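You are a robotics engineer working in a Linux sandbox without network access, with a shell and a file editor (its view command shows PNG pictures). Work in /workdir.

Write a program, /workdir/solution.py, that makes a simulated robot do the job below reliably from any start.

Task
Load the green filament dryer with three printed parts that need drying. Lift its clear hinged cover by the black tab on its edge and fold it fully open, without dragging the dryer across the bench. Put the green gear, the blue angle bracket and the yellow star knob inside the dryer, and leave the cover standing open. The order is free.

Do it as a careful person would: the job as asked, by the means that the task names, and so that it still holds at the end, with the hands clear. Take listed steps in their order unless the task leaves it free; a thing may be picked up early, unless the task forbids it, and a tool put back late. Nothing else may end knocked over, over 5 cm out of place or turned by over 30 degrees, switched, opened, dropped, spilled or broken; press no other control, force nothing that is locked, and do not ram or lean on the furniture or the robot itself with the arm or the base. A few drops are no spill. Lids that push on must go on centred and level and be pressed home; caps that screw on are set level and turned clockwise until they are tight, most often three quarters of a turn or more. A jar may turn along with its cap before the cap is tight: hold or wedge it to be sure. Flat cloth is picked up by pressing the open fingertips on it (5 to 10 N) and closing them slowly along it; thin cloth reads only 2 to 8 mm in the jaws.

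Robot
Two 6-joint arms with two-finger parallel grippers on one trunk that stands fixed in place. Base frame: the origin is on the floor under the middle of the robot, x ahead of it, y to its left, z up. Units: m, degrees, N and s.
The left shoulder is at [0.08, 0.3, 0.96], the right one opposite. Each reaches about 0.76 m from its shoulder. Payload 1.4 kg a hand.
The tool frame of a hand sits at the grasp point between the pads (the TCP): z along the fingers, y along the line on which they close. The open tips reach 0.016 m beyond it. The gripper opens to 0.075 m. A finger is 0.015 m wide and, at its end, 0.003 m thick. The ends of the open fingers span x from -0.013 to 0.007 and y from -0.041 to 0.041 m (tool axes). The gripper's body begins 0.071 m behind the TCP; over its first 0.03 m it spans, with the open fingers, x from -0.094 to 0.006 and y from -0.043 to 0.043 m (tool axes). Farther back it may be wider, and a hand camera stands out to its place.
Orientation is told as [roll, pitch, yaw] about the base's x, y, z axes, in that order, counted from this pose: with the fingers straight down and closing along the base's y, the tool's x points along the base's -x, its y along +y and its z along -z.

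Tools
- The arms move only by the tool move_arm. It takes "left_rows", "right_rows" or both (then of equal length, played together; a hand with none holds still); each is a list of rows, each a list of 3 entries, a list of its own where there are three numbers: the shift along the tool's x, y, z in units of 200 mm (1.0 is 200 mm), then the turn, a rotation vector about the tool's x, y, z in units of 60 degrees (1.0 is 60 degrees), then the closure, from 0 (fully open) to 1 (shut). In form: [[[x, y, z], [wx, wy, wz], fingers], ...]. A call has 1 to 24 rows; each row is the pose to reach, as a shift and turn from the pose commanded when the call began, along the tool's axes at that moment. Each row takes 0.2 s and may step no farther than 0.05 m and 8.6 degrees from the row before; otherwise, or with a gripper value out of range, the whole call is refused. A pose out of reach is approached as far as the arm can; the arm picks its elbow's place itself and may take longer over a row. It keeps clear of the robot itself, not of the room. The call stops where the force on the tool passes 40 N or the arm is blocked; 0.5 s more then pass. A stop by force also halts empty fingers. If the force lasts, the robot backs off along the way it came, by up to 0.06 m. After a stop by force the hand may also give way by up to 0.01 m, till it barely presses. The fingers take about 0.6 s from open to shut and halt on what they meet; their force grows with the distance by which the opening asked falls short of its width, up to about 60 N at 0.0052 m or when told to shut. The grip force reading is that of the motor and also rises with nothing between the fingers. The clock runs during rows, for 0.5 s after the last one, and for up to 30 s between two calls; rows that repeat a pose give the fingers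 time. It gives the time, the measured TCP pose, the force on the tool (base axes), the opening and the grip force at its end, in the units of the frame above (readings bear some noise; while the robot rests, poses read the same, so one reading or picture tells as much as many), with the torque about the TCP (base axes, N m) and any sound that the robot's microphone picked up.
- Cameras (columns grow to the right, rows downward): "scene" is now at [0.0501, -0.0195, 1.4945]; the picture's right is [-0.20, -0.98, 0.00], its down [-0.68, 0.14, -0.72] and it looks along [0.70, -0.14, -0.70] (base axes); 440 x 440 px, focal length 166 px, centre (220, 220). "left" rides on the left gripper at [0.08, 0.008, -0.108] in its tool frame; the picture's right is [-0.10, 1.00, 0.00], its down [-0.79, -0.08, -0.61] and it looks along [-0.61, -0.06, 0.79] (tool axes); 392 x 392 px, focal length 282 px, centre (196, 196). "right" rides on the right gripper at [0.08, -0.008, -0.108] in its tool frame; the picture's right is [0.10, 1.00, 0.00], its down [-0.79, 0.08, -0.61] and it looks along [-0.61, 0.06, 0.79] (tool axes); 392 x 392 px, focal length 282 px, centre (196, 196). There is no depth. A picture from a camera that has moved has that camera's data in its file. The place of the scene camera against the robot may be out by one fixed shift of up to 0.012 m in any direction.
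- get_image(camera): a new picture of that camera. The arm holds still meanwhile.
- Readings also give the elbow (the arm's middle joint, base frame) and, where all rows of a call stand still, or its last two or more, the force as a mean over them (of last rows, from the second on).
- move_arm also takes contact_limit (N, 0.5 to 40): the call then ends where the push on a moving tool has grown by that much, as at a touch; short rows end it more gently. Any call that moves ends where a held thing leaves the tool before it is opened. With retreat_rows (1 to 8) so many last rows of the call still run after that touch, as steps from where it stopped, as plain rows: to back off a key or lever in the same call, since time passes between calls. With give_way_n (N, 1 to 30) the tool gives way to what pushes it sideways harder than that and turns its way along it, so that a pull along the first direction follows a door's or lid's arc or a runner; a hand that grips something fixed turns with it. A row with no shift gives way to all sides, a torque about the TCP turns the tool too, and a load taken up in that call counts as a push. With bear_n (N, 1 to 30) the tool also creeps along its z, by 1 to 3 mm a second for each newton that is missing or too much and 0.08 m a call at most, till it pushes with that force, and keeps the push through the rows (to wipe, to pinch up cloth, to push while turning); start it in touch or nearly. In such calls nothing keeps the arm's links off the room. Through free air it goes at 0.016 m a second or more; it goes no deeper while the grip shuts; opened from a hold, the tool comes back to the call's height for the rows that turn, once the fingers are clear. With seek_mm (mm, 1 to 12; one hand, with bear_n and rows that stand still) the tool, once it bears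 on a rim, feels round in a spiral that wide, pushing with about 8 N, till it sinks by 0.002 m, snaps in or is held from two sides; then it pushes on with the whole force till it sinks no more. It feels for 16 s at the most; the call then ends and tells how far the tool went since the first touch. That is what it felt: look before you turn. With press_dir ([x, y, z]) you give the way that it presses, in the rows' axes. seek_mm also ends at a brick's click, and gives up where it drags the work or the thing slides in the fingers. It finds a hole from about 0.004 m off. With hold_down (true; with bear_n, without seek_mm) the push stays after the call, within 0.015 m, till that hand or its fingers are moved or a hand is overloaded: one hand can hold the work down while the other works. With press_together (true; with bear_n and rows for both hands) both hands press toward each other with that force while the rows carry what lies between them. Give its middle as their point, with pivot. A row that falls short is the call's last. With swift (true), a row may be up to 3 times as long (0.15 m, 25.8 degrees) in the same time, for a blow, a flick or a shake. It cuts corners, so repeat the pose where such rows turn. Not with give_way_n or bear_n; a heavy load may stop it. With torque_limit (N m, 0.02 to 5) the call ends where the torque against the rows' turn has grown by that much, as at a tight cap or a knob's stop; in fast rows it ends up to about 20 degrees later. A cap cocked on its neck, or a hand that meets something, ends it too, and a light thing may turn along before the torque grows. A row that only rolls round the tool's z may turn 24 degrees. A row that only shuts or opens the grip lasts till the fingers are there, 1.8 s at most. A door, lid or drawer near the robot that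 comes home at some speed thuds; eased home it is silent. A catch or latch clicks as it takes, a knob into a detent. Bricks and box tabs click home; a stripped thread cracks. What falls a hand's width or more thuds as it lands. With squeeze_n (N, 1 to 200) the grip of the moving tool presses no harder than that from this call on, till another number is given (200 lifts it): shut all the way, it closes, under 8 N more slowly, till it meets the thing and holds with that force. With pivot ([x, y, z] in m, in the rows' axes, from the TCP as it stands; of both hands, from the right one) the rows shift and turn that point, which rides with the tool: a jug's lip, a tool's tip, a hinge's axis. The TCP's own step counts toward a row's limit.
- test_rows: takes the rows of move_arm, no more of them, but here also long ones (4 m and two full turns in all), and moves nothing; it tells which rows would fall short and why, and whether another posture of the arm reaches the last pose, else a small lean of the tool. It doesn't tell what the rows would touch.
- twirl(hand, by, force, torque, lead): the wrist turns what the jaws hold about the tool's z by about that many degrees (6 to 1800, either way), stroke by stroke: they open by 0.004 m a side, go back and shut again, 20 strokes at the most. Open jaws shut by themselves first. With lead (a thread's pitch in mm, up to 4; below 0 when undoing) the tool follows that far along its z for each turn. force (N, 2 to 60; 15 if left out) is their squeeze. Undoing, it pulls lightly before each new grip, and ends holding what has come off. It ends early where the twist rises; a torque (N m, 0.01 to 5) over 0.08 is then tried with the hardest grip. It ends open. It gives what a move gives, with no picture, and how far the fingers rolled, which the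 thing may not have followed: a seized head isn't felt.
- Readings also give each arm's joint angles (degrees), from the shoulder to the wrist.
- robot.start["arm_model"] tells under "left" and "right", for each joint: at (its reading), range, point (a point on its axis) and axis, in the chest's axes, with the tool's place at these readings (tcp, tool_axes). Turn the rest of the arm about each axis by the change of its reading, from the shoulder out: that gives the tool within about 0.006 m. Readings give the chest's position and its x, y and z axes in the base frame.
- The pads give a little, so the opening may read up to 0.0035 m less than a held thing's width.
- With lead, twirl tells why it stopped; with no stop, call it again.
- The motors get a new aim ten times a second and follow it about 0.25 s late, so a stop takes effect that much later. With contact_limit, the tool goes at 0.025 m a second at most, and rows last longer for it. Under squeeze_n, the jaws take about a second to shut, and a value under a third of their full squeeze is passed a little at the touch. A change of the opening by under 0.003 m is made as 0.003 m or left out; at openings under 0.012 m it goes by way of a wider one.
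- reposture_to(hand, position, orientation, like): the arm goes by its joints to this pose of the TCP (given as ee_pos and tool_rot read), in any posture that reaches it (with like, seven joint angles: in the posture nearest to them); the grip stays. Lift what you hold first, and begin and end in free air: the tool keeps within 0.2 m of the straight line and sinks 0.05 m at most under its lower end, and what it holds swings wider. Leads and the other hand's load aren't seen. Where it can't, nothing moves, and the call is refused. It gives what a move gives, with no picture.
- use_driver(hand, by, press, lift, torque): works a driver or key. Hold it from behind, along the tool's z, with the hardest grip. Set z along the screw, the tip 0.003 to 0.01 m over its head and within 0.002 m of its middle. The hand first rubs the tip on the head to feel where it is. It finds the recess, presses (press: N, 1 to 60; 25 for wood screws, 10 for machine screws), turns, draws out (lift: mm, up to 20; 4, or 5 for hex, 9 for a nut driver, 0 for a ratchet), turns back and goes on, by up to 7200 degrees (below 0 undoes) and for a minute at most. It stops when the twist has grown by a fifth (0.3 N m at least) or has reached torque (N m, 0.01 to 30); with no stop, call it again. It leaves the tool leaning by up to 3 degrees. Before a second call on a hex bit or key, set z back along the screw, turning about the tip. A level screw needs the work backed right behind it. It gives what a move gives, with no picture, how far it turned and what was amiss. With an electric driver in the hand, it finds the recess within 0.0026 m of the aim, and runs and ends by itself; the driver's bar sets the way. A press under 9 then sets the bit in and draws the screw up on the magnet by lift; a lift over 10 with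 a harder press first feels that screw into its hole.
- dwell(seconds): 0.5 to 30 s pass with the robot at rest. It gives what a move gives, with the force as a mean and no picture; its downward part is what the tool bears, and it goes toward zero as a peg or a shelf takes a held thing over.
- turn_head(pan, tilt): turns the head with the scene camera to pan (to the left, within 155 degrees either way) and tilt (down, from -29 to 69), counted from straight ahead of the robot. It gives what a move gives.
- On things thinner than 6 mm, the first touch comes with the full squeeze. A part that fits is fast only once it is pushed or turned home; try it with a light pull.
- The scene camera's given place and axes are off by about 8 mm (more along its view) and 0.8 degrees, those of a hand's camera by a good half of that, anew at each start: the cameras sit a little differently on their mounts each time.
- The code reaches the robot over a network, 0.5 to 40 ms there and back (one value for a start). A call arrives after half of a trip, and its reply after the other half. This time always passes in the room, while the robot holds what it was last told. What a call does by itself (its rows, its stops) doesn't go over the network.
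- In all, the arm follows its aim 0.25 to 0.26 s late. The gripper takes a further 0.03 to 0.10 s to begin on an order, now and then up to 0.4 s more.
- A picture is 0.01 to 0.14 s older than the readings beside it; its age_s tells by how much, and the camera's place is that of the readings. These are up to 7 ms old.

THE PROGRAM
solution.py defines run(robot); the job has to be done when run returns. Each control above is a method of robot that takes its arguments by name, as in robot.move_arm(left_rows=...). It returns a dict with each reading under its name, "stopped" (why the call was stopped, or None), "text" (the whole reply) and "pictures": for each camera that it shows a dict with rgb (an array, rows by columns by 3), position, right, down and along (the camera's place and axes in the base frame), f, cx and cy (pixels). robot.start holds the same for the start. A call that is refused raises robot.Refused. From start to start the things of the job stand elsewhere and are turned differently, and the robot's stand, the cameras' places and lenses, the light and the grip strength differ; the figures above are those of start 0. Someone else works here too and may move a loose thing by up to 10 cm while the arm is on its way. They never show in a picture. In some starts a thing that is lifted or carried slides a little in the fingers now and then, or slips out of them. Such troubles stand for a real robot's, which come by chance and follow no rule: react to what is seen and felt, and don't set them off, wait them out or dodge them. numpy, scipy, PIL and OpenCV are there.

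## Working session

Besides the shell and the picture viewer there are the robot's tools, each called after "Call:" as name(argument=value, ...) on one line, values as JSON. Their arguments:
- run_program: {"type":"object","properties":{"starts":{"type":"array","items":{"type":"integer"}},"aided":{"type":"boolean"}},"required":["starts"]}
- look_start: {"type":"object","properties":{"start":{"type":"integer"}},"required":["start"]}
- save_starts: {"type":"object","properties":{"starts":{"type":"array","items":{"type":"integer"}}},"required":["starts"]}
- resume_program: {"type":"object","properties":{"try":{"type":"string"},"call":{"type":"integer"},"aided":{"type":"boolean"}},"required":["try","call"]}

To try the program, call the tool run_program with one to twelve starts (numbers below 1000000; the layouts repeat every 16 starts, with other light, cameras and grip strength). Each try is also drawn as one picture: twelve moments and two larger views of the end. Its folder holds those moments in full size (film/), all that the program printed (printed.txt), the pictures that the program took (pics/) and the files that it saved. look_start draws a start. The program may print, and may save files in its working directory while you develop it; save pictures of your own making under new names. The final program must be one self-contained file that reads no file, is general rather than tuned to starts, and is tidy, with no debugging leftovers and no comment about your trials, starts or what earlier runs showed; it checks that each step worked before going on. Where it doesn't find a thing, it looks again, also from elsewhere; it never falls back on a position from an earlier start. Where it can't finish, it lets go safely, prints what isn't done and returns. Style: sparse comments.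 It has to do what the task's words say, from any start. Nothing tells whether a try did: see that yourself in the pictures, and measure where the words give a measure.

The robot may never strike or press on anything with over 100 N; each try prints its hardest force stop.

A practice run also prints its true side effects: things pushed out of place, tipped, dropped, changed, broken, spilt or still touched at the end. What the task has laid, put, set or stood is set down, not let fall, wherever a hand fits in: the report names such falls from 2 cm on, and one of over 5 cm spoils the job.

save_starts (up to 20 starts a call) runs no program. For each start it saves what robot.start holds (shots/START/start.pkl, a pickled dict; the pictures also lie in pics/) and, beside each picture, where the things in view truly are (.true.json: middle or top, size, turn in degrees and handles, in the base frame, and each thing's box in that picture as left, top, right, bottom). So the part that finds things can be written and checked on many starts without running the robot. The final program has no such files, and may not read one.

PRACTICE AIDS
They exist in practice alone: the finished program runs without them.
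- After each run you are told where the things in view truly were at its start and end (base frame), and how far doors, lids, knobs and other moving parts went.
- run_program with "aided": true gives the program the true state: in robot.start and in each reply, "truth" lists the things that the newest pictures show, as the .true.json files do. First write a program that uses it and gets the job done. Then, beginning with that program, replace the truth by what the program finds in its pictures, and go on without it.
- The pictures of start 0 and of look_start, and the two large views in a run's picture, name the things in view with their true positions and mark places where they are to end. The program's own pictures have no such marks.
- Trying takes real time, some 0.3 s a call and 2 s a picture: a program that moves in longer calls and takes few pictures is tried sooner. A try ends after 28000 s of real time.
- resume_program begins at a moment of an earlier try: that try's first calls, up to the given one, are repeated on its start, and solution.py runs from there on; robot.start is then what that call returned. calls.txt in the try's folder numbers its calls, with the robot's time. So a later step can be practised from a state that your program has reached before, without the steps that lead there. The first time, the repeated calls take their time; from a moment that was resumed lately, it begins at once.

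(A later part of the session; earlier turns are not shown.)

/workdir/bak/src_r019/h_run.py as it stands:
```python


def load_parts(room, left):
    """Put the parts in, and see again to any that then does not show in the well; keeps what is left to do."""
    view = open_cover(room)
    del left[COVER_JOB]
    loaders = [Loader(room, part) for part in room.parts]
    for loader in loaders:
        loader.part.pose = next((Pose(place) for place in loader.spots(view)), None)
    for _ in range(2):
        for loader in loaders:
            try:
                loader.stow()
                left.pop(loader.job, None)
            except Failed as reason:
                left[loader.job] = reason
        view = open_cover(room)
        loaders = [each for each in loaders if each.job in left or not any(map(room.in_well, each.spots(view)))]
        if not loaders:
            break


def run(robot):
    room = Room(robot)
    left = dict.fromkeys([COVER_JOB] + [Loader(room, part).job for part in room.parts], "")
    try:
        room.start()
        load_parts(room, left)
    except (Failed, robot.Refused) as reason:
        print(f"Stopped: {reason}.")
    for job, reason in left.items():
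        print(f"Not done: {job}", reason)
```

```bash
cd /workdir && cat src/b_sight.py src/c_models.py
```

```text
def block(low, high, bevel=0.0):
    """Corners of a box given in mm, with rounded edges."""
    corners = np.array(np.meshgrid(*zip(low, high))).reshape(3, -1).T
    out = np.sign(corners - corners.mean(0))
    bulges = [vec(*d) / np.linalg.norm(d) for d in np.ndindex(2, 2, 2) if any(d)]
    return np.unique(np.concatenate([corners + bevel * out * (d - 1) for d in bulges]), axis=0) / 1000


def drum(radius, low, high, x=0.0, y=0.0):
    """Rims of an upright cylinder given in mm."""
    a = np.radians(np.arange(0, 360, 15))
    return np.concatenate([np.c_[x + radius * np.cos(a), y + radius * np.sin(a), z + 0 * a] for z in (low, high)]) / 1000


def key(y, z):
    """A round key on an upright panel."""
    return drum(11, -3, -3)[:, ::-1] + vec(0, y, z) / 1000


def sample(image, pixels):
    u, v = pixels.reshape(-1, pixels.shape[-2], 2).astype(np.float32).transpose(2, 0, 1)
    return cv2.remap(image, u, v, cv2.INTER_LINEAR, borderMode=cv2.BORDER_REPLICATE).reshape(pixels.shape[:-1])


class View:
    """A picture with its camera, and layers in which a thing stands out by about 1."""

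    def __init__(self, picture):
        axes = np.array([picture["right"], picture["down"], picture["along"]]).T
        self.pose = Pose(picture["position"], spin(rotvec(axes)))
        self.f, self.centre = picture["f"], vec(picture["cx"], picture["cy"]) - 0.5
        self.rgb = picture["rgb"]
        r, g, b = cv2.GaussianBlur(self.rgb.astype(np.float32), (0, 0), 0.7).transpose(2, 0, 1)
        level = np.maximum(np.maximum(r, g), b) + 20
        self.layers = {
            "light": 2 * np.log(r + g + b + 45),
            "dark": -2 * np.log(r + g + b + 45),
            "olive": np.clip((g - r) / cv2.GaussianBlur(level, (0, 0), 12), -0.25, 0.25) * 6,
            "red": np.clip((r - g) / level, 0, 1) * 2,
            "green": np.minimum(g - r, 1.5 * (g - b)) / level * 2.2,
            "blue": (b - np.maximum(r, g)) / level * 2,
            "yellow": (np.minimum(r, g) - b - np.abs(r - g) / 2) / level * 3.5,
        }
        self.free = np.pad(np.ones(np.array(r.shape) - 4, np.float32), 2)

    def project(self, points):
        local = (points - self.pose.p) @ self.pose.R
        return self.centre + self.f * local[..., :2] / np.maximum(local[..., 2:], 0.01)

    def at_height(self, pixel, z):
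        ray = self.pose.R @ np.append((pixel - self.centre) / self.f, 1)
        return self.pose.p + ray * (z - self.pose.p[2]) / min(ray[2], -1e-3)

    def spots(self, layer, level, z, smallest, largest):
        """Places at height z of the patches that stand out in a layer and are that wide, the clearest first."""
        image = self.layers[layer]
        count, labels, stats, middles = cv2.connectedComponentsWithStats(np.uint8(image * self.free > level))
        found = []
        for k in range(1, count):
            place = self.at_height(middles[k], z)
            depth = (place - self.pose.p) @ self.pose.R[:, 2]
            width = np.sqrt(stats[k, cv2.CC_STAT_AREA]) * depth / self.f
            if smallest < width < largest and 0.2 < place[0] < 0.9 and abs(place[1]) < 0.8:
                found.append((image[labels == k].mean() * np.sqrt(width), place))
        return [place for _, place in sorted(found, key=lambda item: -item[0])[:6]]

    def mask(self, pieces, grow=0):
        mask = np.zeros(self.free.shape, np.uint8)
        for piece in pieces:
            hull = cv2.convexHull(np.round(self.project(piece) * 8).astype(np.int32))
            cv2.fillConvexPoly(mask, hull, 1, shift=3)
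        return cv2.dilate(mask, np.ones((2 * grow + 1,) * 2, np.uint8)) > 0

    def likeness(self, layer, level, pieces, window):
        """Correlation, within a window, of what stands out in a layer with the pieces' silhouette."""
        window = window & (self.free > 0)
        inside, shown = self.mask(pieces)[window], np.clip(self.layers[layer][window] / level, 0.45, 1.1)
        if inside.sum() < 8 or inside.all() or shown.std() < 0.01:
            return 0.0
        return np.corrcoef(inside, shown)[0, 1]

    def outline(self, pieces, pose, count):
        """Points on the outline of a set of convex pieces, with the outward directions in the picture."""
        hulls = []
        for piece in pieces:
            pixels = self.project(pose(piece))
            order = cv2.convexHull(pixels.astype(np.float32), returnPoints=False)[:, 0]
            side = np.roll(pixels[order], -1, 0) - pixels[order]
            length = np.linalg.norm(side, axis=1) + 1e-9
            hulls.append((piece[order], pixels[order], length, side[:, ::-1] * (1, -1) / length[:, None]))
        step = sum(hull[2].sum() for hull in hulls) / count
        points, normals = [], []
        for hull in hulls:
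            corners, _, length, normal = hull
            along = np.interp(np.arange(step / 2, length.sum(), step), np.r_[0, length.cumsum()], range(len(length) + 1))
            k, share = along.astype(int), along[:, None] % 1
            point = corners[k] * (1 - share) + np.roll(corners, -1, 0)[k] * share
            beyond = self.project(pose(point)) + normal[k]
            keep = np.ones(len(k), bool)
            for other in hulls:
                if other is not hull:
                    keep &= ((beyond[:, None] - other[1]) * other[3]).sum(2).max(1) > 0
            points.append(point[keep])
            normals.append(normal[k][keep])
        return np.concatenate(points), np.concatenate(normals)

    def contrast(self, layer, pixels, normals, width):
        """How much the layer drops outward across each outline point."""
        inner, outer = pixels - width * normals, pixels + width * normals
        drop = sample(self.layers[layer], inner) - sample(self.layers[layer], outer)
        return drop * sample(self.free, inner) * sample(self.free, outer)

    def search(self, marks, pose, spread):
        """The pose within the spread (m and radians) whose outlines fit best, by narrowing random draws."""
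        draw = np.random.default_rng(0)
        mean, root = np.zeros(6), np.eye(6)
        for share in (1.0, 1.0, 0.7, 0.7, 0.5, 0.35, 0.25, 0.2):
            x = mean + draw.standard_normal((1500, 6)) @ root.T
            turns, score = spin(x[:, 3:] * spread[3:]) @ pose.R, -0.002 * (x * x).sum(1)
            for layer, pieces, count in marks:
                points, normals = self.outline(pieces, nudged(pose, mean * spread), count / 2)
                pixels = self.project(points @ turns.transpose(0, 2, 1) + (pose.p + x[:, :3] * spread[:3])[:, None])
                width = max(1.2, share * np.clip(pixels[0].std(0).max() / 2, 2, 8))
                drops = np.clip(self.contrast(layer, pixels, normals, width), -0.3, 1)
                score += 2 * drops.sum(1) / sum(mark[2] for mark in marks)
            best = x[np.argsort(-score)[:30]]
            mean = np.average(best, 0, 1 / np.arange(2, 32))
            root = np.linalg.cholesky(1.5 * (best - mean).T @ (best - mean) / 30 + 0.05 * root @ root.T)
        return nudged(pose, mean * spread)

    def edges(self, marks, pose, reach):
        """Outline points with their outward directions, the edge found near each, and its clearness."""
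        found = []
        offsets = np.arange(-reach, reach + 0.1, 0.25)[:, None]
        for layer, pieces, count in marks:
            points, normals = self.outline(pieces, pose, count)
            pixels = self.project(pose(points))
            drop = self.contrast(layer, pixels + offsets[..., None] * normals, normals, 1.2)
            peak = (drop * (1 - 0.5 * (offsets / reach) ** 2)).argmax(0)
            top = np.maximum(drop[peak, range(len(peak))], 1e-6)
            near = np.maximum(drop - 0.7 * top, 0) * (np.abs(offsets - offsets[peak, 0]) < 2) + 1e-9
            edge = pixels + normals * np.average(offsets + 0 * near, 0, near)[:, None]
            found.append((points, normals, edge, np.clip(top * 4 - 0.3, 0, 1), sample(self.free, pixels)))
        return [np.concatenate(column) for column in zip(*found)]

    def refine(self, marks, pose, guess, spread):
        for reach in (6, 4, 3, 2.5, 2.5, 2.5):
            points, normals, edge, clear, seen = self.edges(marks, pose, reach)
            for _ in range(2):
                trials = [nudged(pose, d) for d in np.r_[[np.zeros(6)], 1e-5 * np.eye(6)]]
                miss = np.array([((self.project(t(points)) - edge) * normals).sum(1) for t in trials])
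                slope = (miss[1:] - miss[0]) * 1e5 * spread[:, None]
                weight = 0.3 * clear / (1 + (3 * miss[0] / reach) ** 2) ** 2
                off = np.r_[pose.p - guess.p, rotvec(pose.R @ guess.R.T)] / spread
                step = np.linalg.solve(slope * weight @ slope.T + np.eye(6), slope * weight @ miss[0] + off)
                pose = nudged(pose, -step * spread)
        return pose, (clear * (np.abs(miss[0]) < 1.2)).sum() / max(seen.sum(), 0.45 * len(seen))

    def fit(self, marks, guess, shift, tilt=0.0, heading=0.0, searches=(1.0, 0.4)):
        """The pose near the guess that lays the marks' outlines on the picture, and the share that fits."""
        spread = np.r_[np.ones(3) * shift, np.radians([tilt, tilt, heading])] + 1e-7
        starts = [guess] + [self.search(marks, guess, spread * scale) for scale in searches]
        return max((self.refine(marks, start, guess, spread) for start in starts), key=lambda found: found[1])


def nudged(pose, x):
    return Pose(pose.p + x[:3], spin(x[3:]) @ pose.R)


# Finger sections in mm: height along the tool's z, front and back edge in x, thickness.
FINGER = np.array([(16, 5.5, -7, 3), (8, 5.5, -13, 5), (-8, 5.5, -25, 8), (-25, 5.5, -45, 15), (-42, 5.5, -94, 22),
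                   (-62, 6, -94, 23)])
OPEN = 0.075

# The dryer's frame sits under the middle of its front face, x to the back; the cover's on the hinge.
BODY = [block((0, -125, 2.7), (44, 125, 70), 5.5), block((44, -125, 2.7), (304, 125, 70), 3)]
DISPLAY = block((-1, -32.6, 20.3), (-1, 49, 39.1))
SWITCH = block((-9.1, 83.4, 15), (-1.8, 98.6, 44.7))
DRYER_MARKS = [("olive", BODY, 200), ("light", [DISPLAY], 80), ("red", [SWITCH], 40)]
DRYER_BOXES = [((0, -125, 0), (57, 125, 70)), ((293, -125, 0), (310, 125, 75)), ((0, 112, 0), (304, 125, 70)),
               ((0, -125, 0), (304, -112, 70)), ((-18, -100, 0), (0, -68, 46)), ((-11, 81, 0), (0, 101, 47))]
HINGE = vec(0.304, 0, 0.070)
TAB = block((-284.5, -28, 8.7), (-259, 28, 17), 2)
COVER_BOXES = [((-260, -125, 0), (0, 125, 53)), ((-286, -29, 8), (-260, 29, 18))]
ON_CATCH, FULLY_OPEN = 2.5, 98.0  # degrees; a cover that has not clicked shut lies on its catch
WELL_FLOOR, DECK = 0.030, 0.070

# The dryer's neighbours on the bench, which the hands have to keep clear of.
START_KEY, LABEL = key(-60, 55), block((-1, -204, 91), (-1, -126, 127))
ENGRAVER_MARKS = [("red", [block((2, -217, 0), (45, 217, 131), 4)], 160), ("green", [START_KEY], 20),
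                  ("red", [key(-110, 55), block((-9, 172, 40), (-2, 188, 70))], 40), ("yellow", [LABEL], 40)]
ENGRAVER_BOXES = [((-2, -222, 0), (50, 222, 134)), ((40, -222, 0), (420, 222, 146)), ((-12, 168, 0), (0, 195, 72)),
                  ((-8, -125, 0), (0, -45, 70)), ((50, -65, 0), (72, 65, 182))]
SPOOL_MARKS = [("dark", [drum(98, 0, 64)], 160)]


def fingers(gap):
    pieces = []
    for side in (1, -1):
        rings = [vec([front, 0, z], [back, 0, z], [front, thick, z], [back, 3, z]) for z, front, back, thick in FINGER]
        rings = [(ring / 1000 + (0, gap / 2, 0)) * (1, side, 1) for ring in rings]
        pieces += [np.r_[a, b] for a, b in zip(rings, rings[1:])]
    return pieces


def hand_balls(gap):
    """Balls on the hand's surface, as x, y, z and radius in its tool frame."""
    balls = [(x, y, z, 0) for x in np.linspace(-94, 6, 8) for y in (-43, -22, 0, 22, 43) for z in (-64, -100)]
    balls += [(-44, 0, -115, 32), (-44, 0, -170, 72), (5, 0, -125, 18), (40, 0, -125, 18)]
    balls += [(77, 7, -118, 21), (77, -7, -118, 21)]
    for z in np.linspace(16, -62, 11):
        front, back, thick = (np.interp(-z, -FINGER[:, 0], FINGER[:, k]) for k in (1, 2, 3))
        for share in np.linspace(0, 1, int((front - back) / 14) + 2):
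            x, y = front + share * (back - front), 500 * gap + thick + share * (3 - thick)
            balls += [(x, y, z, 0), (x, -y, z, 0)]
    return np.array(balls) / 1000


def cover(angle):
    return Pose(HINGE, turn("y", angle))


class Solid:
    """A box in a frame, given in mm, with its upright edges rounded by a radius."""

    def __init__(self, frame, low, high, radius=0.0):
        self.local = (frame @ Pose(np.add(low, high) / 2000)).inv()
        self.half, self.radius = np.subtract(high, low) / 2000, radius / 1000

    @classmethod
    def round(cls, place, radius, height):
        return cls(Pose(place), (-radius, -radius, 0), (radius, radius, height), radius)

    def distance(self, points):
        out = np.abs(self.local(points)) - self.half
        flat, above = out[..., :2] + self.radius, out[..., 2]
        beside = np.linalg.norm(np.maximum(flat, 0), axis=-1) + np.minimum(flat.max(-1), 0) - self.radius
        return np.hypot(np.maximum(beside, 0), np.maximum(above, 0)) + np.minimum(np.maximum(beside, above), 0)


class Grip:
    """Where the fingers close (mm), along which heading (None for any), on what width, how low, and at what cost."""

    def __init__(self, point, heading, width, floor, cost=0.0):
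        self.point, self.width, self.floor = vec(*point) / 1000, width / 1000, floor / 1000
        self.heading, self.cost, self.opening = heading, cost, min(self.width + 0.021, OPEN)


class Lie:
    """One way in which a part can rest, centred on its support, with the grips that it then offers."""

    def __init__(self, pieces, R, period, grips, uncoloured=()):
        corners = np.concatenate([*pieces, *uncoloured]) @ R.T
        low, high = corners.min(0), corners.max(0)
        frame = Pose(-vec(*(low + high)[:2] / 2, low[2]), R)
        self.pieces, self.period = [frame(piece) for piece in pieces], period
        self.grips = grips
        for grip in grips:
            grip.point = frame(grip.point)
        self.corners = corners + frame.p
        self.radius, self.height = np.linalg.norm(self.corners[:, :2], axis=1).max(), high[2] - low[2]


class Part:
    """A printed part: its colour layer and level, its width, its lies, and how it was last seen."""

    def __init__(self, name, layer, level, width, lies):
        self.name, self.layer, self.level, self.width, self.lies = name, layer, level, width, lies
        self.lie, self.pose = lies[0], None

    def solid(self):
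        return Solid.round(self.pose.p, 1000 * self.lie.radius, 1000 * self.lie.height)


def printed_parts():
    flat = np.eye(3)
    gear = [drum(27, 0, 8), drum(8, 8, 16)]
    bracket = [block((-18, -18, 0), (18, 18, 4)), block((-18, -18, 0), (-14, 18, 36))]
    lobes = [drum(5.5, 0, 10.5, 12 * np.cos(a), 12 * np.sin(a)) for a in np.radians(range(0, 360, 72))]
    knob, screw = lobes + [drum(12.5, 0, 10.5), drum(7, 10.5, 17.5)], [drum(3, 17.5, 35)]
    return [
        Part("green gear", "green", 0.6, 0.045, [
            Lie(gear, flat, 20, [Grip((0, 0, 12), None, 16, 8), Grip((0, 0, 5), None, 56, 1, 1.5)])]),
        Part("blue angle bracket", "blue", 0.4, 0.034, [
            Lie(bracket, flat, 360, [Grip((-16, 0, 21), 0, 4, 10), Grip((-16, 0, 18), 90, 36, 9, 0.5),
                                     Grip((-16, 0, 27), 90, 36, 9, 1), *[Grip((-16, y, 26), 0, 4, 10, 0.7) for y in (-11, 11)]]),
            Lie(bracket, turn("x", 90), 360, [Grip((-16, 0, 24), 0, 4, 9), Grip((6, 0, 2), 90, 4, 9)]),
            Lie(bracket, turn("y", 135), 180, [Grip((-16, 0, 2), 90, 36, 4)])]),
        Part("yellow star knob", "yellow", 0.9, 0.028, [
            Lie(knob, flat, 72, [Grip((0, 0, 28), None, 6, 21), Grip((0, 0, 6), None, 34, 1, 1.5)], screw),
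            *[Lie(knob, turn("y", tilt), 360, [Grip((0, 0, 5), 90, 33, 4)], screw) for tilt in (90, 115)]]),
    ]
```

```bash
cd /workdir && cat src/d_hand.py src/e_room.py
```

```text
class Hand:
    """An arm driven in true places: its joint readings are corrected by their estimated offsets."""

    def __init__(self, robot, side):
        self.robot, self.side, self.other = robot, side, None
        self.sign = 1 if side == "left" else -1
        self.chain = Chain(robot.start["arm_model"][side], robot.start["chest position"])
        self.parked = Pose([0.20, self.sign * 0.52, 1.05], aim(self.sign * 45, 25))
        self.offsets = np.zeros(6)
        self.closure = 0.0
        self.read(robot.start)
        self.command = self.reading
        view = View(robot.start["pictures"][side])
        self.mount = self.told_mount = self.reading.inv() @ view.pose
        self.backdrop, self.calibrated = view.rgb, False

    def read(self, reply):
        key = self.side + "_"
        self.reading = Pose(reply[key + "ee_pos"], turn("xyz", *reply[key + "tool_rot"]) @ TOOL_DOWN)
        self.gap, self.squeeze = reply[key + "finger_gap"], reply[key + "grasp_force"]

    def corrected(self, pose, way=1):
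        q = self.chain.joints(pose)
        return pose if q is None else self.chain.pose(q + way * self.offsets)

    @property
    def pose(self):
        return self.corrected(self.reading)

    @property
    def aim(self):
        return self.corrected(self.command)

    def slack(self, pose):
        return min(self.chain.slack(pose), self.chain.slack(self.corrected(pose, -1)))

    def heading_to(self, place):
        x, y, _ = place - self.chain.base
        return np.degrees(np.arctan2(y, x))

    def raised(self, pose, height):
        """The pose so much higher, its fingers tipped outward as far as the arm needs to reach it."""
        axis = turn("z", self.heading_to(pose.p))[:, 1]
        for tip in range(0, 25 if height > 0 else 1, 4):
            higher = Pose(pose.p + height * UP, spin(-np.radians(tip) * axis) @ pose.R)
            if self.chain.slack(higher) > 8:
                break
        return higher

    def rows(self, poses):
        steps = [self.command.inv() @ pose for pose in poses]
        return [[(step.p / 0.2).tolist(), (np.degrees(rotvec(step.R)) / 60).tolist(), self.closure] for step in steps]

    def follow(self, poses, **options):
        return play({self: poses}, **options)

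    def straight(self, goal, step=0.03, **options):
        return self.follow(line(self.aim, goal, step), **options)

    def swing(self, goal):
        return self.follow(self.chain.sweep(self.aim, goal) + [goal])

    def shift(self, goal, step=0.012, **options):
        """Go straight to the goal, aiming off by as much as the arm now trails its aim."""
        aim, pose = self.aim, self.pose
        return self.straight(Pose(goal.p + aim.p - pose.p, aim.R @ pose.R.T @ goal.R), step, **options)

    def settle(self, goal, within=0.002, tries=4):
        for _ in range(tries):
            distance, angle = self.pose.gap_to(goal)
            if distance < within and angle < 1.5:
                break
            if not self.shift(goal):
                return False
        return True

    def grip(self, gap, **options):
        self.closure = float(np.clip(1 - gap / OPEN, 0, 1))
        return self.follow([self.aim] * 2, **options)

    def calibrate(self, picture):
        """Find where the camera sits from the open fingers, which stay dark in every picture."""
        self.backdrop = np.maximum(self.backdrop, picture["rgb"])
        view = View(dict(picture, rgb=self.backdrop))
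        view.pose = self.told_mount
        view.free[int(0.62 * len(view.free)):] = 0
        ends = [piece for piece in fingers(OPEN) if piece[:, 2].min() > -0.03]
        tool, share = view.fit([("dark", ends, 300)], Pose([0, 0, 0]), 0.005, 0.5, 0.5)
        if share > 0.6:
            self.mount = tool.inv() @ self.told_mount
        self.calibrated = share > 0.75

    def look(self):
        picture = self.robot.get_image(camera=self.side)["pictures"][self.side]
        if not self.calibrated and self.gap > 0.074:
            self.calibrate(picture)
        view = View(picture)
        self.reading = view.pose @ self.told_mount.inv()
        view.pose = self.pose @ self.mount
        view.free[view.mask([self.pose(piece) for piece in fingers(self.gap)], 3)] = 0
        view.free[int(0.72 * len(view.free)):] = 0
        return view


def play(paths, **options):
    """Move the hands through their poses together; False if the robot was stopped or fell short."""
    paths = {hand: [hand.corrected(pose, -1) for pose in poses] for hand, poses in paths.items()}
    for hand, poses in paths.items():
        paths[hand] = [step for a, b in zip([hand.command] + poses, poses) for step in line(a, b, 0.048, 8.4)]
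    count = max(len(poses) for poses in paths.values())
    for first in range(0, count, 24):
        parts = {hand: (poses + poses[-1:] * count)[first:min(first + 24, count)] for hand, poses in paths.items()}
        reply = hand.robot.move_arm(**{hand.side + "_rows": hand.rows(part) for hand, part in parts.items()}, **options)
        # A call ends at a row that is out of reach, and that arm is then told to stay; a stop tells both to stay.
        short = {key.split()[0]: int(re.search(r"\d+", text)[0]) for key, text in reply.items() if "out of reach" in key}
        for each in (hand, hand.other):
            each.read(reply)
            if reply["stopped"] or each.side in short:
                each.command = each.reading
            elif each in parts:
                each.command = parts[each][:min(short.values(), default=24)][-1]
        if reply["stopped"] or short:
            return False
    return True


class Survey:
    """Kalman estimate of the dryer's place on the bench and of both arms' joint offsets."""

    def __init__(self, hands, dryer):
        self.hands = hands
        self.state = np.r_[np.zeros(12), dryer.p[:2], dryer.yaw()]
        self.cov = np.diag(np.r_[[1.2, 1.2, 0.8, 1.5, 1.6, 2.5] * 2, 0.014, 0.014, 0.8] ** 2)
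        for k, hand in enumerate(hands):
            hand.offsets = self.state[6 * k:6 * k + 6]

    @staticmethod
    def place(state):
        return Pose([state[12], state[13], BENCH], turn("z", state[14]))

    @property
    def dryer(self):
        return self.place(self.state)

    def moved_to(self, dryer):
        self.state[12:] = *dryer.p[:2], dryer.yaw()
        self.cov[12:], self.cov[:, 12:] = 0, 0
        self.cov[12:, 12:] = np.diag(vec(0.02, 0.02, 3) ** 2)

    def update(self, hand, seen):
        """Take in the dryer's pose as this hand sees it; False if it does not agree with what is known."""
        q, k = hand.chain.joints(hand.reading), 6 * self.hands.index(hand)
        if q is None:
            return False
        measured = seen.inv() @ hand.pose

        def miss(state):
            tool = self.place(state).inv() @ hand.chain.pose(q + state[k:k + 6])
            return np.r_[(measured.p - tool.p) / 0.002, np.degrees(rotvec(measured.R @ tool.R.T)) / 0.5]

        error = miss(self.state)
        slope = np.array([error - miss(self.state + d) for d in 1e-4 * np.eye(15)]).T * 1e4
        inverse = np.linalg.inv(slope @ self.cov @ slope.T + np.eye(6))
        if error @ inverse @ error > 35:
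            return False
        gain = self.cov @ slope.T @ inverse
        self.state += gain @ error
        self.cov -= gain @ slope @ self.cov
        return True


class Room:
    """What is known of the bench, and how the hands get about above it."""

    def __init__(self, robot):
        self.robot = robot
        self.hands = left, right = Hand(robot, "left"), Hand(robot, "right")
        left.other, right.other = right, left
        self.parts = printed_parts()
        self.survey = self.engraver = self.spool = None
        self.angle = 0.0

    @property
    def dryer(self):
        return self.survey.dryer

    def in_well(self, place, margin=0.0):
        x, y, _ = self.dryer.inv()(place)
        return 0.057 + margin < x < 0.293 - margin and abs(y) < 0.112 - margin

    def solids(self, without=None):
        found = [Solid(self.dryer, *box) for box in DRYER_BOXES]
        found += [Solid(self.dryer @ cover(self.angle), *box) for box in COVER_BOXES]
        if self.engraver:
            found += [Solid(self.engraver, *box) for box in ENGRAVER_BOXES]
        if self.spool:
            found.append(Solid.round(self.spool.p, 102, 66))
        return found + [part.solid() for part in self.parts if part.pose and part is not without]

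    def clearance(self, poses, balls, without=None):
        """The free space round the balls at each pose; what is near the fingertips may come down to the ground."""
        points, radius = np.array([pose(balls[:, :3]) for pose in poses]), balls[:, 3]
        free = np.min([solid.distance(points) for solid in self.solids(without)], axis=0) - radius
        floor = Solid(self.dryer, (0, -125, 0), (304, 125, 1000 * WELL_FLOOR)).distance(points)
        ground = np.minimum(floor, points[..., 2] - BENCH - 0.008) - radius
        return np.minimum(free.min(1), ground[:, balls[:, 2] < -0.05].min(1))

    def route(self, hand, a, b, balls, without=None):
        """Poses from a to b that keep the balls clear, with no more of a detour than need be; None if there are none."""
        ends = self.clearance([a, b], balls, without).min()
        best, most = None, min(0.004, ends - 0.002)
        for back, top in product((0, 0.07), np.arange(min(a.p[2], b.p[2]), max(a.p[2], b.p[2], BENCH + 0.26), 0.025)):
            up, over = (hand.raised(pose, max(top - pose.p[2], 0)) for pose in (a, b))
            middle = hand.chain.sweep(up, over, 0.01)
            via = [up, middle[len(middle) // 2].shifted(vec(-back, 0, 0)), over]
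            if min(hand.chain.slack(pose) for pose in via) < -5:
                continue

            def poses(step):
                across = hand.chain.sweep(*via[:2], step, 220 * step) + hand.chain.sweep(*via[1:], step, 220 * step)
                return line(a, up, step) + across + line(over, b, min(step, 0.02))

            free = self.clearance(poses(0.012), balls, without).min()
            if free > most:
                best, most = poses(0.035), free
            if free >= min(0.018, ends - 0.002):
                break
        return best

    def travel(self, hand, goal, gap=OPEN):
        path = self.route(hand, hand.aim, goal, hand_balls(gap))
        if path is None:
            raise Failed("there is no clear way for the hand")
        if not hand.follow(path):
            raise Failed("the hand was stopped on its way")

    def park(self, hand):
        if hand.aim.gap_to(hand.parked)[0] > 0.02:
            self.travel(hand, hand.parked)

    def start(self):
        """Raise the hands, let their cameras see the fingers against the wall, and get them out of view."""
        play({hand: [hand.raised(hand.aim, 0.11)] for hand in self.hands})
        for lean, z in ((60, 1.12), (18, 1.10)):
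            goals = {hand: Pose([0.27, hand.sign * 0.38, z], aim(0, lean)) for hand in self.hands}
            play({hand: hand.chain.sweep(hand.aim, goal) for hand, goal in goals.items()})
            views = [hand.look() for hand in self.hands]
        for view in views:
            self.find_spool(view)
        play({hand: hand.chain.sweep(hand.aim, hand.parked) for hand in self.hands})

    def views(self):
        """Pictures of the bench: the scene camera's as it stands, then with the head turned, then the hands'."""
        def scene():
            return View(self.robot.get_image(camera="scene")["pictures"]["scene"])

        yield scene()
        yield scene()
        if "head pan, tilt" in self.robot.start:
            for pan in (0, 30, -30):
                self.robot.turn_head(pan=pan, tilt=45)
                yield scene()
        for hand in self.hands:
            hand.swing(Pose([0.27, hand.sign * 0.22, 1.15], aim(-hand.sign * 25, 30)))
            view = hand.look()
            hand.swing(hand.parked)
            yield view

    @staticmethod
    def best_fit(view, marks, guesses, shift, tilt, heading, least):
        fits = [view.fit(marks, guess, shift, tilt, heading, [1]) for guess in guesses]
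        pose, share = max(fits, key=lambda fit: fit[1], default=(None, 0))
        return pose if share > least else None

    def overview(self):
        """A picture of the whole bench, its camera set right by where the dryer shows in it."""
        for hand in self.hands:
            self.park(hand)
        for view in self.views():
            guesses = [Pose(spot - SWITCH.mean(0)) for spot in view.spots("red", 0.8, BENCH + 0.03, 0.008, 0.035)]
            known = [self.dryer] if self.survey else []
            seen = self.best_fit(view, DRYER_MARKS, known + guesses, 0.014, 0.8, 10, 0.52)
            if seen:
                break
        else:
            raise Failed("the dryer is not to be seen")
        if not self.survey:
            self.survey = Survey(self.hands, seen)
        elif np.any(np.array(self.dryer.gap_to(seen)) > (0.045, 4)):
            self.survey.moved_to(seen)
        view.pose = self.dryer @ seen.inv() @ view.pose
        self.find_neighbours(view)
        return view

    def find_neighbours(self, view):
        guesses = [Pose(spot - mark.mean(0)) for layer, level, mark in (("green", 0.45, START_KEY), ("yellow", 0.9, LABEL))
                   for spot in view.spots(layer, level, BENCH + mark[:, 2].mean(), 0.006, 0.06)[:3]]
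        self.engraver = self.best_fit(view, ENGRAVER_MARKS, guesses, vec(0.012, 0.012, 0.001), 0, 2, 0.5) or self.engraver
        self.find_spool(view)

    def find_spool(self, view):
        """Start from where it was, and from the places where a dark ring of its size stands out most."""
        places = np.array(list(product(np.arange(0.3, 0.8, 0.012), np.arange(-0.8, 0.8, 0.012), [BENCH])))
        ways = drum(1000, 0, 0)[:24]
        rim = places[:, None] + 0.064 * UP * ((places - view.pose.p) @ ways.T > 0)[..., None]
        inner, outer = (view.project(rim + radius * ways) for radius in (0.090, 0.108))
        step = np.clip(sample(view.layers["dark"], inner) - sample(view.layers["dark"], outer), -0.5, 0.7)
        score = (step * sample(view.free, inner) * sample(view.free, outer)).sum(1)
        guesses = [self.spool] if self.spool else []
        while len(guesses) < 3:
            guesses.append(Pose(places[score.argmax()]))
            score[np.linalg.norm(places - guesses[-1].p, axis=1) < 0.1] = -np.inf
        self.spool = self.best_fit(view, SPOOL_MARKS, guesses, vec(0.012, 0.012, 0.001), 0, 0, 0.55) or self.spool

    def sight_dryer(self, hand, point=UP * 0):
        """The shut dryer's pose, placed so that its point lies where this hand sees it."""
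        view = hand.look()
        fits = {angle: view.fit(DRYER_MARKS + [("dark", [cover(angle)(TAB)], 80)], self.dryer, 0.012, 2.5, 2.5)
                for angle in (0, ON_CATCH)}
        self.angle = max(fits, key=lambda angle: fits[angle][1] + 0.03 * (angle == self.angle))
        seen, share = fits[self.angle]
        in_tool = hand.pose.inv() @ seen
        if share < 0.4 or not self.survey.update(hand, seen):
            raise Failed("the dryer is not where it was")
        return self.dryer.shifted((hand.pose @ in_tool)(point) - self.dryer(point))

    def face_dryer(self, hand):
        """Show this hand's camera the dryer's front, which tells how far the arm is from its readings."""
        poses = [self.dryer @ Pose([-0.05, hand.sign * y, 0.13], aim(-hand.sign * yaw, 38))
                 for y, yaw in ((0.02, 0), (0.05, 10), (0.08, 20), (0.12, 30))]
        self.travel(hand, max(poses, key=lambda pose: min(hand.slack(pose), 25)))
        self.sight_dryer(hand)
```

```bash
cd /workdir && cat src/f_cover.py
```

```text
PINCH = vec(-0.003, 0, 0.008)  # tool point that holds the tab
CORNER = vec(0.004, 0, 0.015)  # lowest corner of a leaning hand's fingertips
TIP = vec(0, 0, 0.016)
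TAB_SIDE, TAB_FACE = vec(-0.277, 0, 0.015), vec(-0.274, 0, 0.0087)
TAB_WIDTH = 0.056
COVER_JOB = "opening the cover"
MOST_LAG = 0.102  # an arm that trails its aim by more is stopped as blocked


class Cover:
    """Opens the cover: one hand holds the dryer down while the other works the tab."""

    def __init__(self, room):
        self.room, self.dryer = room, room.dryer
        top = room.dryer(cover(FULLY_OPEN)(TAB_FACE))
        self.puller, self.holder = sorted(room.hands, key=lambda hand: np.linalg.norm(top - hand.chain.base))
        self.bearing = None

    def angle_of(self, place, on_cover):
        """The cover's angle at which its point comes nearest to a place."""
        x, _, z = self.dryer.inv()(place) - HINGE
        return np.degrees(np.arctan2(z, -x) - np.arctan2(on_cover[2], -on_cover[0]))

    def on_tab(self, angle):
        lean = np.interp(angle, [0, 15, 30, 60, 82], [42, 45, 60, 88, 106])
        return holding(PINCH, self.dryer(cover(angle)(TAB_SIDE)), self.dryer.R @ aim(0, lean))

    def behind_tab(self, angle, distance=0.0):
        """Shut fingertips before the tab's underside, pointing away from the shoulder for the longest reach."""
        place = self.dryer(cover(angle)(TAB_FACE - distance * UP))
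        return holding(TIP, place, aim(self.puller.heading_to(place), np.interp(angle, [50, 82], [80, 104])))

    def pressing(self, force, lean=0.0):
        """Press on the dryer's top, the hand leaning back from the cover by so much more."""
        way = self.dryer.R @ vec(0.4, -0.1 * self.holder.sign, -1)
        rest = holding(CORNER, self.bearing(CORNER), spin(-np.radians(lean) * self.dryer.R[:, 1]) @ self.bearing.R)
        aims = (self.holder.chain.loaded(rest, CORNER, f * way) for f in np.arange(force, 0, -0.5))
        return next(pose for pose in aims if rest.gap_to(pose)[0] < MOST_LAG)

    def pulling(self, rest, force):
        """Pull up, and the more toward the robot, where the arm is stiffer, the harder the pull."""
        for back in np.arange(0.45, 0.9, 0.05):
            pose = self.puller.chain.loaded(rest, PINCH, self.dryer.R @ vec(-back, 0.1 * self.puller.sign, 1) * force)
            if rest.gap_to(pose)[0] < MOST_LAG:
                return pose
        return None

    def hold_down(self):
        hand, room = self.holder, self.room
        spot = vec(0.016, hand.sign * 0.100, DECK)
        R = aim(-hand.sign * 15, 45, -hand.sign * 14)
        room.face_dryer(hand)
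        hand.swing(room.dryer @ holding(CORNER, spot + vec(-0.04, 0, 0.045), R))
        dryer = room.sight_dryer(hand, spot)
        hand.closure = 1.0
        hand.swing(dryer @ holding(CORNER, spot + 0.03 * UP, R))
        hand.settle(dryer @ holding(CORNER, spot + 0.012 * UP, R), 0.004)
        hand.shift(dryer @ holding(CORNER, spot - 0.004 * UP, R), 0.005)
        self.bearing = hand.aim
        hand.straight(self.pressing(4), 0.006)
        if abs(dryer.inv()(hand.pose(CORNER))[2] - DECK) > 0.012:
            raise Failed("the holding hand missed the dryer's top")

    def take_tab(self):
        hand, room, tab = self.puller, self.room, cover(0)(TAB_SIDE)
        room.face_dryer(hand)
        self.dryer = room.dryer
        hand.swing(self.on_tab(room.angle).shifted(self.dryer.R @ vec(-0.030, 0, 0.018)))
        for away in (vec(-0.012, 0, 0.007), vec(0, 0, 0)):
            self.dryer = room.sight_dryer(hand, tab)
            hand.settle(self.on_tab(room.angle).shifted(self.dryer.R @ away))
        hand.grip(0, squeeze_n=45)
        if not self.has_tab():
            raise Failed("the fingers missed the tab")
        self.dryer = self.dryer.shifted(hand.pose(PINCH) - self.dryer(cover(room.angle)(TAB_SIDE)))

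    def has_tab(self):
        return abs(self.puller.gap - TAB_WIDTH) < 0.005

    def track(self):
        self.room.angle = max(self.angle_of(self.puller.pose(PINCH), TAB_SIDE), 0)

    def unlatch(self):
        """Pull and press ever harder until the catch lets go."""
        hand, rest = self.puller, self.puller.aim
        for force in range(8, 40, 2):
            pull, press = self.pulling(rest, force), self.pressing(force - 2)
            if pull is None or not play({hand: line(hand.aim, pull, 0.01), self.holder: line(self.holder.aim, press, 0.015)}):
                break
            if not self.has_tab():
                raise Failed("the tab slipped from the fingers")
            if self.angle_of(hand.pose(PINCH), TAB_SIDE) > self.room.angle + 3.2:
                return self.track()
        raise Failed("the cover's catch did not let go")

    def swing_up(self):
        hand = self.puller
        arc = [self.on_tab(angle) for angle in np.arange(self.room.angle + 2, FULLY_OPEN - 1, 2)]
        arc = list(takewhile(lambda pose: hand.slack(pose) > 4, arc))
        play({hand: line(hand.aim, arc[0], 0.015), self.holder: line(self.holder.aim, self.pressing(8, 10), 0.015)}, squeeze_n=25)
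        hand.follow(arc[1:] + arc[-1:] * 3)
        hand.straight(hand.aim.shifted((hand.pose.p - hand.aim.p) * vec(0, 1, 1)))
        self.track()
        if not self.has_tab() or self.room.angle < 75:
            raise Failed("the cover did not come up")

    def stays_short(self):
        """Let go of the tab, and feel whether it is still there or the cover has leaned back on its stop."""
        self.puller.grip(OPEN)
        if self.room.angle < FULLY_OPEN - 3:
            self.room.robot.dwell(seconds=1)
            self.puller.grip(0, squeeze_n=10)
            if self.has_tab():
                self.puller.grip(OPEN)
                return True
        self.room.angle = FULLY_OPEN
        return False

    def fold_back(self):
        """Push the tab on, to just short of the stop, with the shut fingertips."""
        hand, angle = self.puller, self.room.angle
        hand.grip(0, squeeze_n=25)
        if hand.gap > 0.01:
            raise Failed("the cover came along with the fingers")
        hand.straight(self.behind_tab(angle, 0.03), 0.015)
        hand.settle(self.behind_tab(angle, 0.01), 0.003)
        arc = [self.behind_tab(a) for a in np.arange(angle, FULLY_OPEN - 1, 1.0)]
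        hand.follow(list(takewhile(lambda pose: hand.slack(pose) > -4, arc)) or [hand.aim])
        self.room.angle = FULLY_OPEN

    def back_off(self, hand):
        """Upward first, so that the fingers do not drag what they overhang."""
        back = vec(-0.055, 0, 0.012 if hand.aim.p[2] > BENCH + 0.2 else 0.045)
        hand.straight(hand.aim.shifted(0.012 * UP), 0.01)
        hand.straight(hand.aim.shifted(self.dryer.R @ back), 0.015)

    def withdraw(self):
        """Ease off any push or pull, open the fingers and back both hands away."""
        for hand in (self.puller, self.holder):
            if hand.aim.gap_to(hand.pose)[0] > 0.015:
                hand.straight(hand.pose, 0.012)
            if hand is self.puller and hand.gap > 0.03:
                hand.grip(OPEN)
            if hand.aim.p[0] > 0.3:
                self.back_off(hand)
            hand.closure = 0.0

    def lift(self):
        self.hold_down()
        self.take_tab()
        self.unlatch()
        self.swing_up()
        if self.stays_short():
            self.back_off(self.puller)
            self.fold_back()

    def push(self):
        """Finish a cover that has stuck part of the way up."""
        self.room.angle -= 3
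        self.room.travel(self.puller, self.behind_tab(self.room.angle, 0.06))
        self.fold_back()


def cover_angle(room, view):
    """How far the cover stands open, by where on its arc the tab shows; as last known if it does not show."""
    arc = view.project(np.array([room.dryer(cover(angle)(TAB_SIDE)) for angle in range(99)]))
    for guess, low, high in ((FULLY_OPEN, 91, 98), (80, 62, 90), (68, 62, 90), (0, 0, 3)):
        seen, share = view.fit([("dark", [TAB], 80)], room.dryer @ cover(guess), 0.004 + guess / 16000, 0.3, 0.3, [1])
        angle = np.linalg.norm(arc - view.project(seen(TAB_SIDE)), axis=1).argmin()
        if share > 0.7 and low <= angle <= high:
            return guess if guess in (0, FULLY_OPEN) else angle
    return room.angle


def open_cover(room):
    """Returns a view of the bench with the cover standing open."""
    trouble = "it does not stay open"
    for attempt in range(5):
        view = room.overview()
        room.angle = cover_angle(room, view)
        if room.angle == FULLY_OPEN:
            return view
        if attempt < 4:
            job = Cover(room)
            try:
                job.push() if room.angle > 15 else job.lift()
            except Failed as reason:
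                trouble = reason
            job.withdraw()
    raise Failed(f"the cover is not open: {trouble}")
```

```bash
cd /workdir && cat src/g_load.py src/h_run.py
```

```text
NIP = vec(0, 0, 0.011)  # tool point that holds a part
TIP_CORNERS = vec([0.007, 0, 0.016], [-0.007, 0, 0.016])
SIGHT_LINE = vec([0.022, 0, -0.024, 0], [0.04, 0, -0.05, 0.002], [0.06, 0, -0.08, 0.004])
HOVER = 0.05
EMPTY = 0.0008  # fingers that close further hold nothing
CARRY = DECK + 0.025  # of a carried part's foot above the bench

# How a part is taken (the hand's yaw, lean and side tilt), its pose in the hand, and the hand's pose in the well.
Plan = namedtuple("Plan", "hand grip angles held place")


def roominess(clearance, slack, enough=0.024):
    """A score that grows with free space and with distance from the joint limits; -inf where either lacks."""
    score = np.minimum(clearance, enough) / 0.005 + np.minimum(slack, 20) / 15
    return np.where((clearance > 0.003) & (slack > 5), score, -np.inf)


class Loader:
    """Finds one part and puts it into the dryer's well."""

    def __init__(self, room, part):
        self.room, self.part = room, part
        self.job = f"putting the {part.name} in"
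        self.hand = None
        self.missed = []
        self.fallen = False

    def spots(self, view, share=1.0):
        """Places on the bench or the dryer where the view shows the part's colour in about its size."""
        room, part, eye = self.room, self.part, view.pose.p
        middle = 0.3 * part.lies[0].height
        places = []
        for spot in view.spots(part.layer, share * part.level, BENCH + middle, 0.35 * part.width, 1.8 * part.width):
            deck, floor, bench = (eye + (spot - eye) * (BENCH + z + middle - eye[2]) / (spot - eye)[2] - middle * UP
                                  for z in (DECK, WELL_FLOOR, 0))
            on_deck = Solid(room.dryer, *DRYER_BOXES[0]).distance(deck - 0.01 * UP) < -0.004
            on_engraver = room.engraver and Solid(room.engraver, (0, -225, 0), (450, 225, 99)).distance(bench) <= 0
            if on_deck:
                places.append(deck)
            if room.in_well(floor):
                places.append(floor)
            elif not on_deck and not on_engraver:
                places.append(bench)
        if not places and share == 1:
            return self.spots(view, 0.7)
        return sorted(places, key=lambda place: np.linalg.norm(place - room.dryer(vec(0.1, 0, 0))))

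    def window(self, view, place):
        return view.mask([place + block((-32, -32, 0), (32, 32, 30))], 6)

    def match(self, view, lie, guess, shift, heading):
        """Fit the part near a guess; gives how alike picture and fit are, the lie and the pose."""
        layer, level = self.part.layer, self.part.level
        pose, _ = view.fit([(layer, lie.pieces, 140)], guess, shift, 0, heading, [1])
        return view.likeness(layer, level, [pose(piece) for piece in lie.pieces], self.window(view, pose.p)), lie, pose

    def recognise(self, view):
        """Try the part's lies and headings on each spot of its colour; True if one fits."""
        part, found = self.part, []
        for place in self.spots(view)[:3]:
            window = self.window(view, place)
            for rank, lie in enumerate(part.lies):
                guesses = [Pose(place, turn("z", yaw)) for yaw in range(0, lie.period, 20)]
                guesses.sort(key=lambda pose: -view.likeness(part.layer, part.level, [pose(p) for p in lie.pieces], window))
                for guess in guesses[:5 if rank == 0 else 3]:
                    alike, lie, pose = self.match(view, lie, guess, vec(0.006, 0.006, 0.001), 15)
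                    found.append((alike - 0.02 * (rank > 0), lie, pose))
        alike, lie, pose = max(found, key=lambda item: item[0], default=(0, None, None))
        if alike > 0.65:
            part.lie, part.pose = lie, pose
        return alike > 0.65

    def vantage(self, hand, place):
        """A pose from which the hand's camera looks down on a place, or None."""
        poses, costs = [], []
        for swing, lean, distance in product((0, -30, 30), (10, 20, 30, 40, 50), (0.11, 0.14)):
            poses.append(holding(vec(0, 0, distance), place, aim(hand.heading_to(place) + swing, lean)))
            costs.append(lean / 20 + abs(swing) / 40 + 20 * distance)
        slack = np.array([hand.chain.slack(pose) for pose in poses])
        scores = roominess(self.room.clearance(poses, hand_balls(OPEN)) - 0.015, slack) - costs
        return poses[scores.argmax()] if np.isfinite(scores.max()) else None

    def take_up(self, hand):
        self.room.park(hand.other)
        self.hand, hand.closure = hand, 0.0

    def inspect(self, place):
        """Look down on a place, and once more if the part shows off to one side."""
        for _ in range(2):
            hands = sorted(self.room.hands, key=lambda hand: np.linalg.norm(place - hand.chain.base) - 0.15 * (hand is self.hand))
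            hand, pose = next(((hand, pose) for hand in hands if (pose := self.vantage(hand, place))), (None, None))
            if not hand:
                return False
            self.take_up(hand)
            self.room.travel(hand, pose)
            view = hand.look()
            found = self.recognise(view)
            near = [self.part.pose.p] if found else self.spots(view)
            if not near or np.linalg.norm(near[0] - place) < 0.03:
                break
            place = near[0]
        return found

    def places(self):
        """Where to look: where the part last was, where the overview shows it, then all round the dryer."""
        if self.part.pose:
            yield self.part.pose.p
        self.part.pose = None
        yield from self.spots(self.room.overview())[:3]
        for x, y in ((0.16, 0), (0, 0.2), (0.17, 0.2), (0, 0.33), (-0.06, 0), (0, -0.2), (0.15, -0.17), (0, -0.33)):
            yield self.room.dryer(vec(x, y, 0))

    def find(self):
        if not any(self.inspect(place) for place in self.places()):
            raise Failed("it is nowhere to be seen")

    def grasp(self, grip, angles):
        pose = holding(NIP, self.part.pose(grip.point), aim(*angles))
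        return pose.shifted(UP * max(self.part.pose.p[2] + grip.floor - pose(TIP_CORNERS)[:, 2].min(), 0))

    def picks(self, hand):
        """Ways to grasp the part, with their scores."""
        part = self.part
        heading = hand.heading_to(part.pose.p)
        for grip in part.lie.grips:
            if grip.heading is None:
                swings = range(-96, 97, 12)
            else:
                swings = wrap(part.pose.yaw() + grip.heading + vec(-90, 90) - heading)
            sides = (0, -12, 12) if grip.width < 0.04 else (0,)
            angles = list(product(heading + np.array(swings), range(10, 51, 5), sides))
            poses = [self.grasp(grip, each) for each in angles]
            slack = np.array([hand.chain.slack(pose) for pose in poses])
            scores = roominess(self.room.clearance(poses, np.r_[hand_balls(grip.opening), SIGHT_LINE], part), slack)
            scores -= [abs(yaw - heading) / 90 + abs(lean - 24) / 16 + abs(side) / 9 for yaw, lean, side in angles]
            scores -= grip.cost + 2 * sum(grip is missed for missed in self.missed)
            for score, each in zip(scores, angles):
                if score > -np.inf:
                    yield score, Plan(hand, grip, each, self.grasp(grip, each[:2]).inv() @ part.pose, None)

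    def loaded_balls(self, plan):
        corners = plan.held(self.part.lie.corners)
        return np.r_[hand_balls(plan.grip.opening), np.c_[corners, np.zeros(len(corners))]]

    def setting_down(self, plan):
        """The score of the best place in the well for a part held as planned, and the hand's pose there."""
        room, hand = self.room, plan.hand
        poses, costs = [], []
        for x, y, swing, tip in product((0.112, 0.17), (0.064, 0, -0.064), (0, -25, 25), (0, -8, 8, -15, 15)):
            spot = room.dryer(vec(x, y, WELL_FLOOR))
            R = aim(hand.heading_to(spot) + swing, plan.angles[1] + tip)
            corners = plan.held(self.part.lie.corners) @ R.T
            poses.append(Pose(spot - vec(*(R @ plan.held.p)[:2], corners[:, 2].min()), R))
            costs.append(abs(swing) / 90 + abs(tip) / 10 + 15 * (x - 0.112) + 12 * abs(y - 0.064 * hand.sign))
        slack = np.array([hand.chain.slack(pose) for pose in poses])
        scores = roominess(room.clearance(poses, self.loaded_balls(plan), self.part), slack, 0.016) - costs
        return scores.max(), poses[scores.argmax()]

    def drift(self, plan):
        """A step aside on the way up from the part, which takes the hand away from what stands close by."""
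        pick = self.grasp(plan.grip, plan.angles)
        steps = [0 * UP] + [turn("z", angle)[:, 0] * 0.024 for angle in range(0, 360, 30)]
        poses = [pick.shifted(share * step + height * UP) for step in steps for share, height in ((0.5, 0.012), (1, 0.024), (1, 0.07))]
        free = self.room.clearance(poses, self.loaded_balls(plan), self.part).reshape(len(steps), -1)
        return steps[np.minimum(free, 0.02).sum(1).argmax()]

    def way_in(self, plan):
        """The loaded hand's way from just above the bench to just above the well's floor, or None."""
        hand, pick = plan.hand, self.grasp(plan.grip, plan.angles)
        aside = pick.shifted(self.drift(plan) + 0.024 * UP)
        lifted = hand.raised(aside, max(BENCH + CARRY - self.part.pose.p[2] - 0.024, 0.01))
        over = hand.raised(plan.place, CARRY - WELL_FLOOR)
        across = self.room.route(hand, lifted, over, self.loaded_balls(plan), self.part)
        down = line(over, plan.place.shifted(0.014 * UP), 0.015)
        return across and line(pick, aside, 0.007) + line(aside, lifted, 0.015) + across + down

    def plan(self):
        for hand in sorted(self.room.hands, key=lambda hand: hand is not self.hand):
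            places, plans = {}, []
            for score, plan in sorted(self.picks(hand), key=lambda item: -item[0])[:60]:
                kind = id(plan.grip), plan.angles[1]
                if kind not in places:
                    places[kind] = self.setting_down(plan)
                plans.append((score + places[kind][0], plan._replace(place=places[kind][1])))
            for score, plan in sorted(plans, key=lambda item: -item[0])[:12]:
                if score > -np.inf and self.way_in(plan):
                    return plan
        raise Failed("no hand can take it where it lies")

    def follow_part(self, plan, first):
        """Look at the part again and bring the plan up to date; fails if it is not where it was first seen."""
        part = self.part
        alike, _, pose = self.match(plan.hand.look(), part.lie, first, vec(0.005, 0.005, 0.0015), 4)
        if alike < 0.45 or np.linalg.norm(pose.p - first.p) > 0.018:
            raise Failed("it was moved")
        turned = 0 if plan.grip.heading is None else wrap(pose.yaw() - part.pose.yaw())
        part.pose = pose
        return plan._replace(angles=plan.angles + vec(turned, 0, 0))

    def pick(self, plan):
        hand, grip = plan.hand, plan.grip
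        self.take_up(hand)
        hand.closure = 1 - grip.opening / OPEN
        first, drift = self.part.pose, self.drift(plan)
        self.room.travel(hand, hand.raised(self.grasp(grip, plan.angles).shifted(drift / 2), HOVER), grip.opening)
        for away, within, tries in ((0.016 * UP + drift / 5, 0.003, 3), (0 * UP, 0.002, 2), (0 * UP, 0.003, 1)):
            plan = self.follow_part(plan, first)
            if not hand.settle(self.grasp(grip, plan.angles).shifted(away), within, tries):
                raise Failed("the hand was stopped above it")
        hand.grip(0, squeeze_n=22)
        if not EMPTY < hand.gap < grip.opening - 0.006:
            self.missed.append(grip)
            raise Failed("the fingers missed it")
        return plan

    def carry(self, plan):
        """Take the part over the well; if the hand does not get there with it, put it back."""
        hand, start = plan.hand, plan.hand.aim
        way = self.way_in(plan)
        if not way:
            raise Failed("there is no clear way into the dryer")
        done = 0
        for _ in range(3):
            arrived = hand.follow(way[done:])
            if hand.gap < EMPTY or hand.squeeze < 8:
                self.fallen = True
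                raise Failed("it slipped from the fingers")
            if arrived:
                return
            done = int(np.argmin([hand.pose.gap_to(pose)[0] for pose in way]))
        hand.follow(way[:done][::-1] + [start])
        raise Failed("the hand was stopped on its way into the dryer")

    def set_down(self, plan):
        hand = plan.hand
        hand.settle(plan.place.shifted(0.010 * UP), 0.005, 1)
        hand.shift(plan.place.shifted(-0.005 * UP), 0.004)
        self.part.pose = Pose([*(hand.pose @ plan.held).p[:2], BENCH + WELL_FLOOR])
        self.fallen = False
        self.release(plan)

    def release(self, plan):
        hand = plan.hand
        hand.grip(plan.grip.opening)
        hand.straight(hand.raised(hand.aim, HOVER), 0.012)

    def stow(self):
        """Carry on until the part is seen in the well; one that fell in there is taken up and set down properly."""
        trouble, retakes = None, 0
        for _ in range(8):
            plan = None
            try:
                self.find()
                if self.room.in_well(self.part.pose.p):
                    retakes += 1
                    if not self.fallen or retakes > 3:
                        return
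                plan = self.plan()
                plan = self.pick(plan)
                self.carry(plan)
                self.set_down(plan)
            except Failed as reason:
                trouble = reason
                if plan:
                    self.release(plan)
        raise Failed(trouble)


def load_dryer(room, loaders, undone):
    """Open the cover and put the parts in; then look over the bench, and see again to whatever is amiss."""
    view = open_cover(room)
    del undone[COVER_JOB]
    for loader in loaders:
        loader.part.pose = next((Pose(place) for place in loader.spots(view)), None)
    for _ in range(2):
        for loader in loaders:
            try:
                loader.stow()
                undone.pop(loader.job, None)
            except Failed as reason:
                undone[loader.job] = reason
        undone[COVER_JOB] = "it was not seen standing open at the end"
        view = open_cover(room)
        del undone[COVER_JOB]
        loaders = [each for each in loaders if each.job in undone or not any(map(room.in_well, each.spots(view)))]
        if not loaders:
            break


def run(robot):
    room = Room(robot)
    loaders = [Loader(room, part) for part in room.parts]
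    undone = dict.fromkeys([COVER_JOB] + [loader.job for loader in loaders], "the work stopped before it")
    try:
        room.start()
        load_dryer(room, loaders, undone)
    except (Failed, robot.Refused) as reason:
        print(f"Stopped: {reason}.")
    for job, reason in undone.items():
        print(f"Not done: {job} ({reason}).")
```

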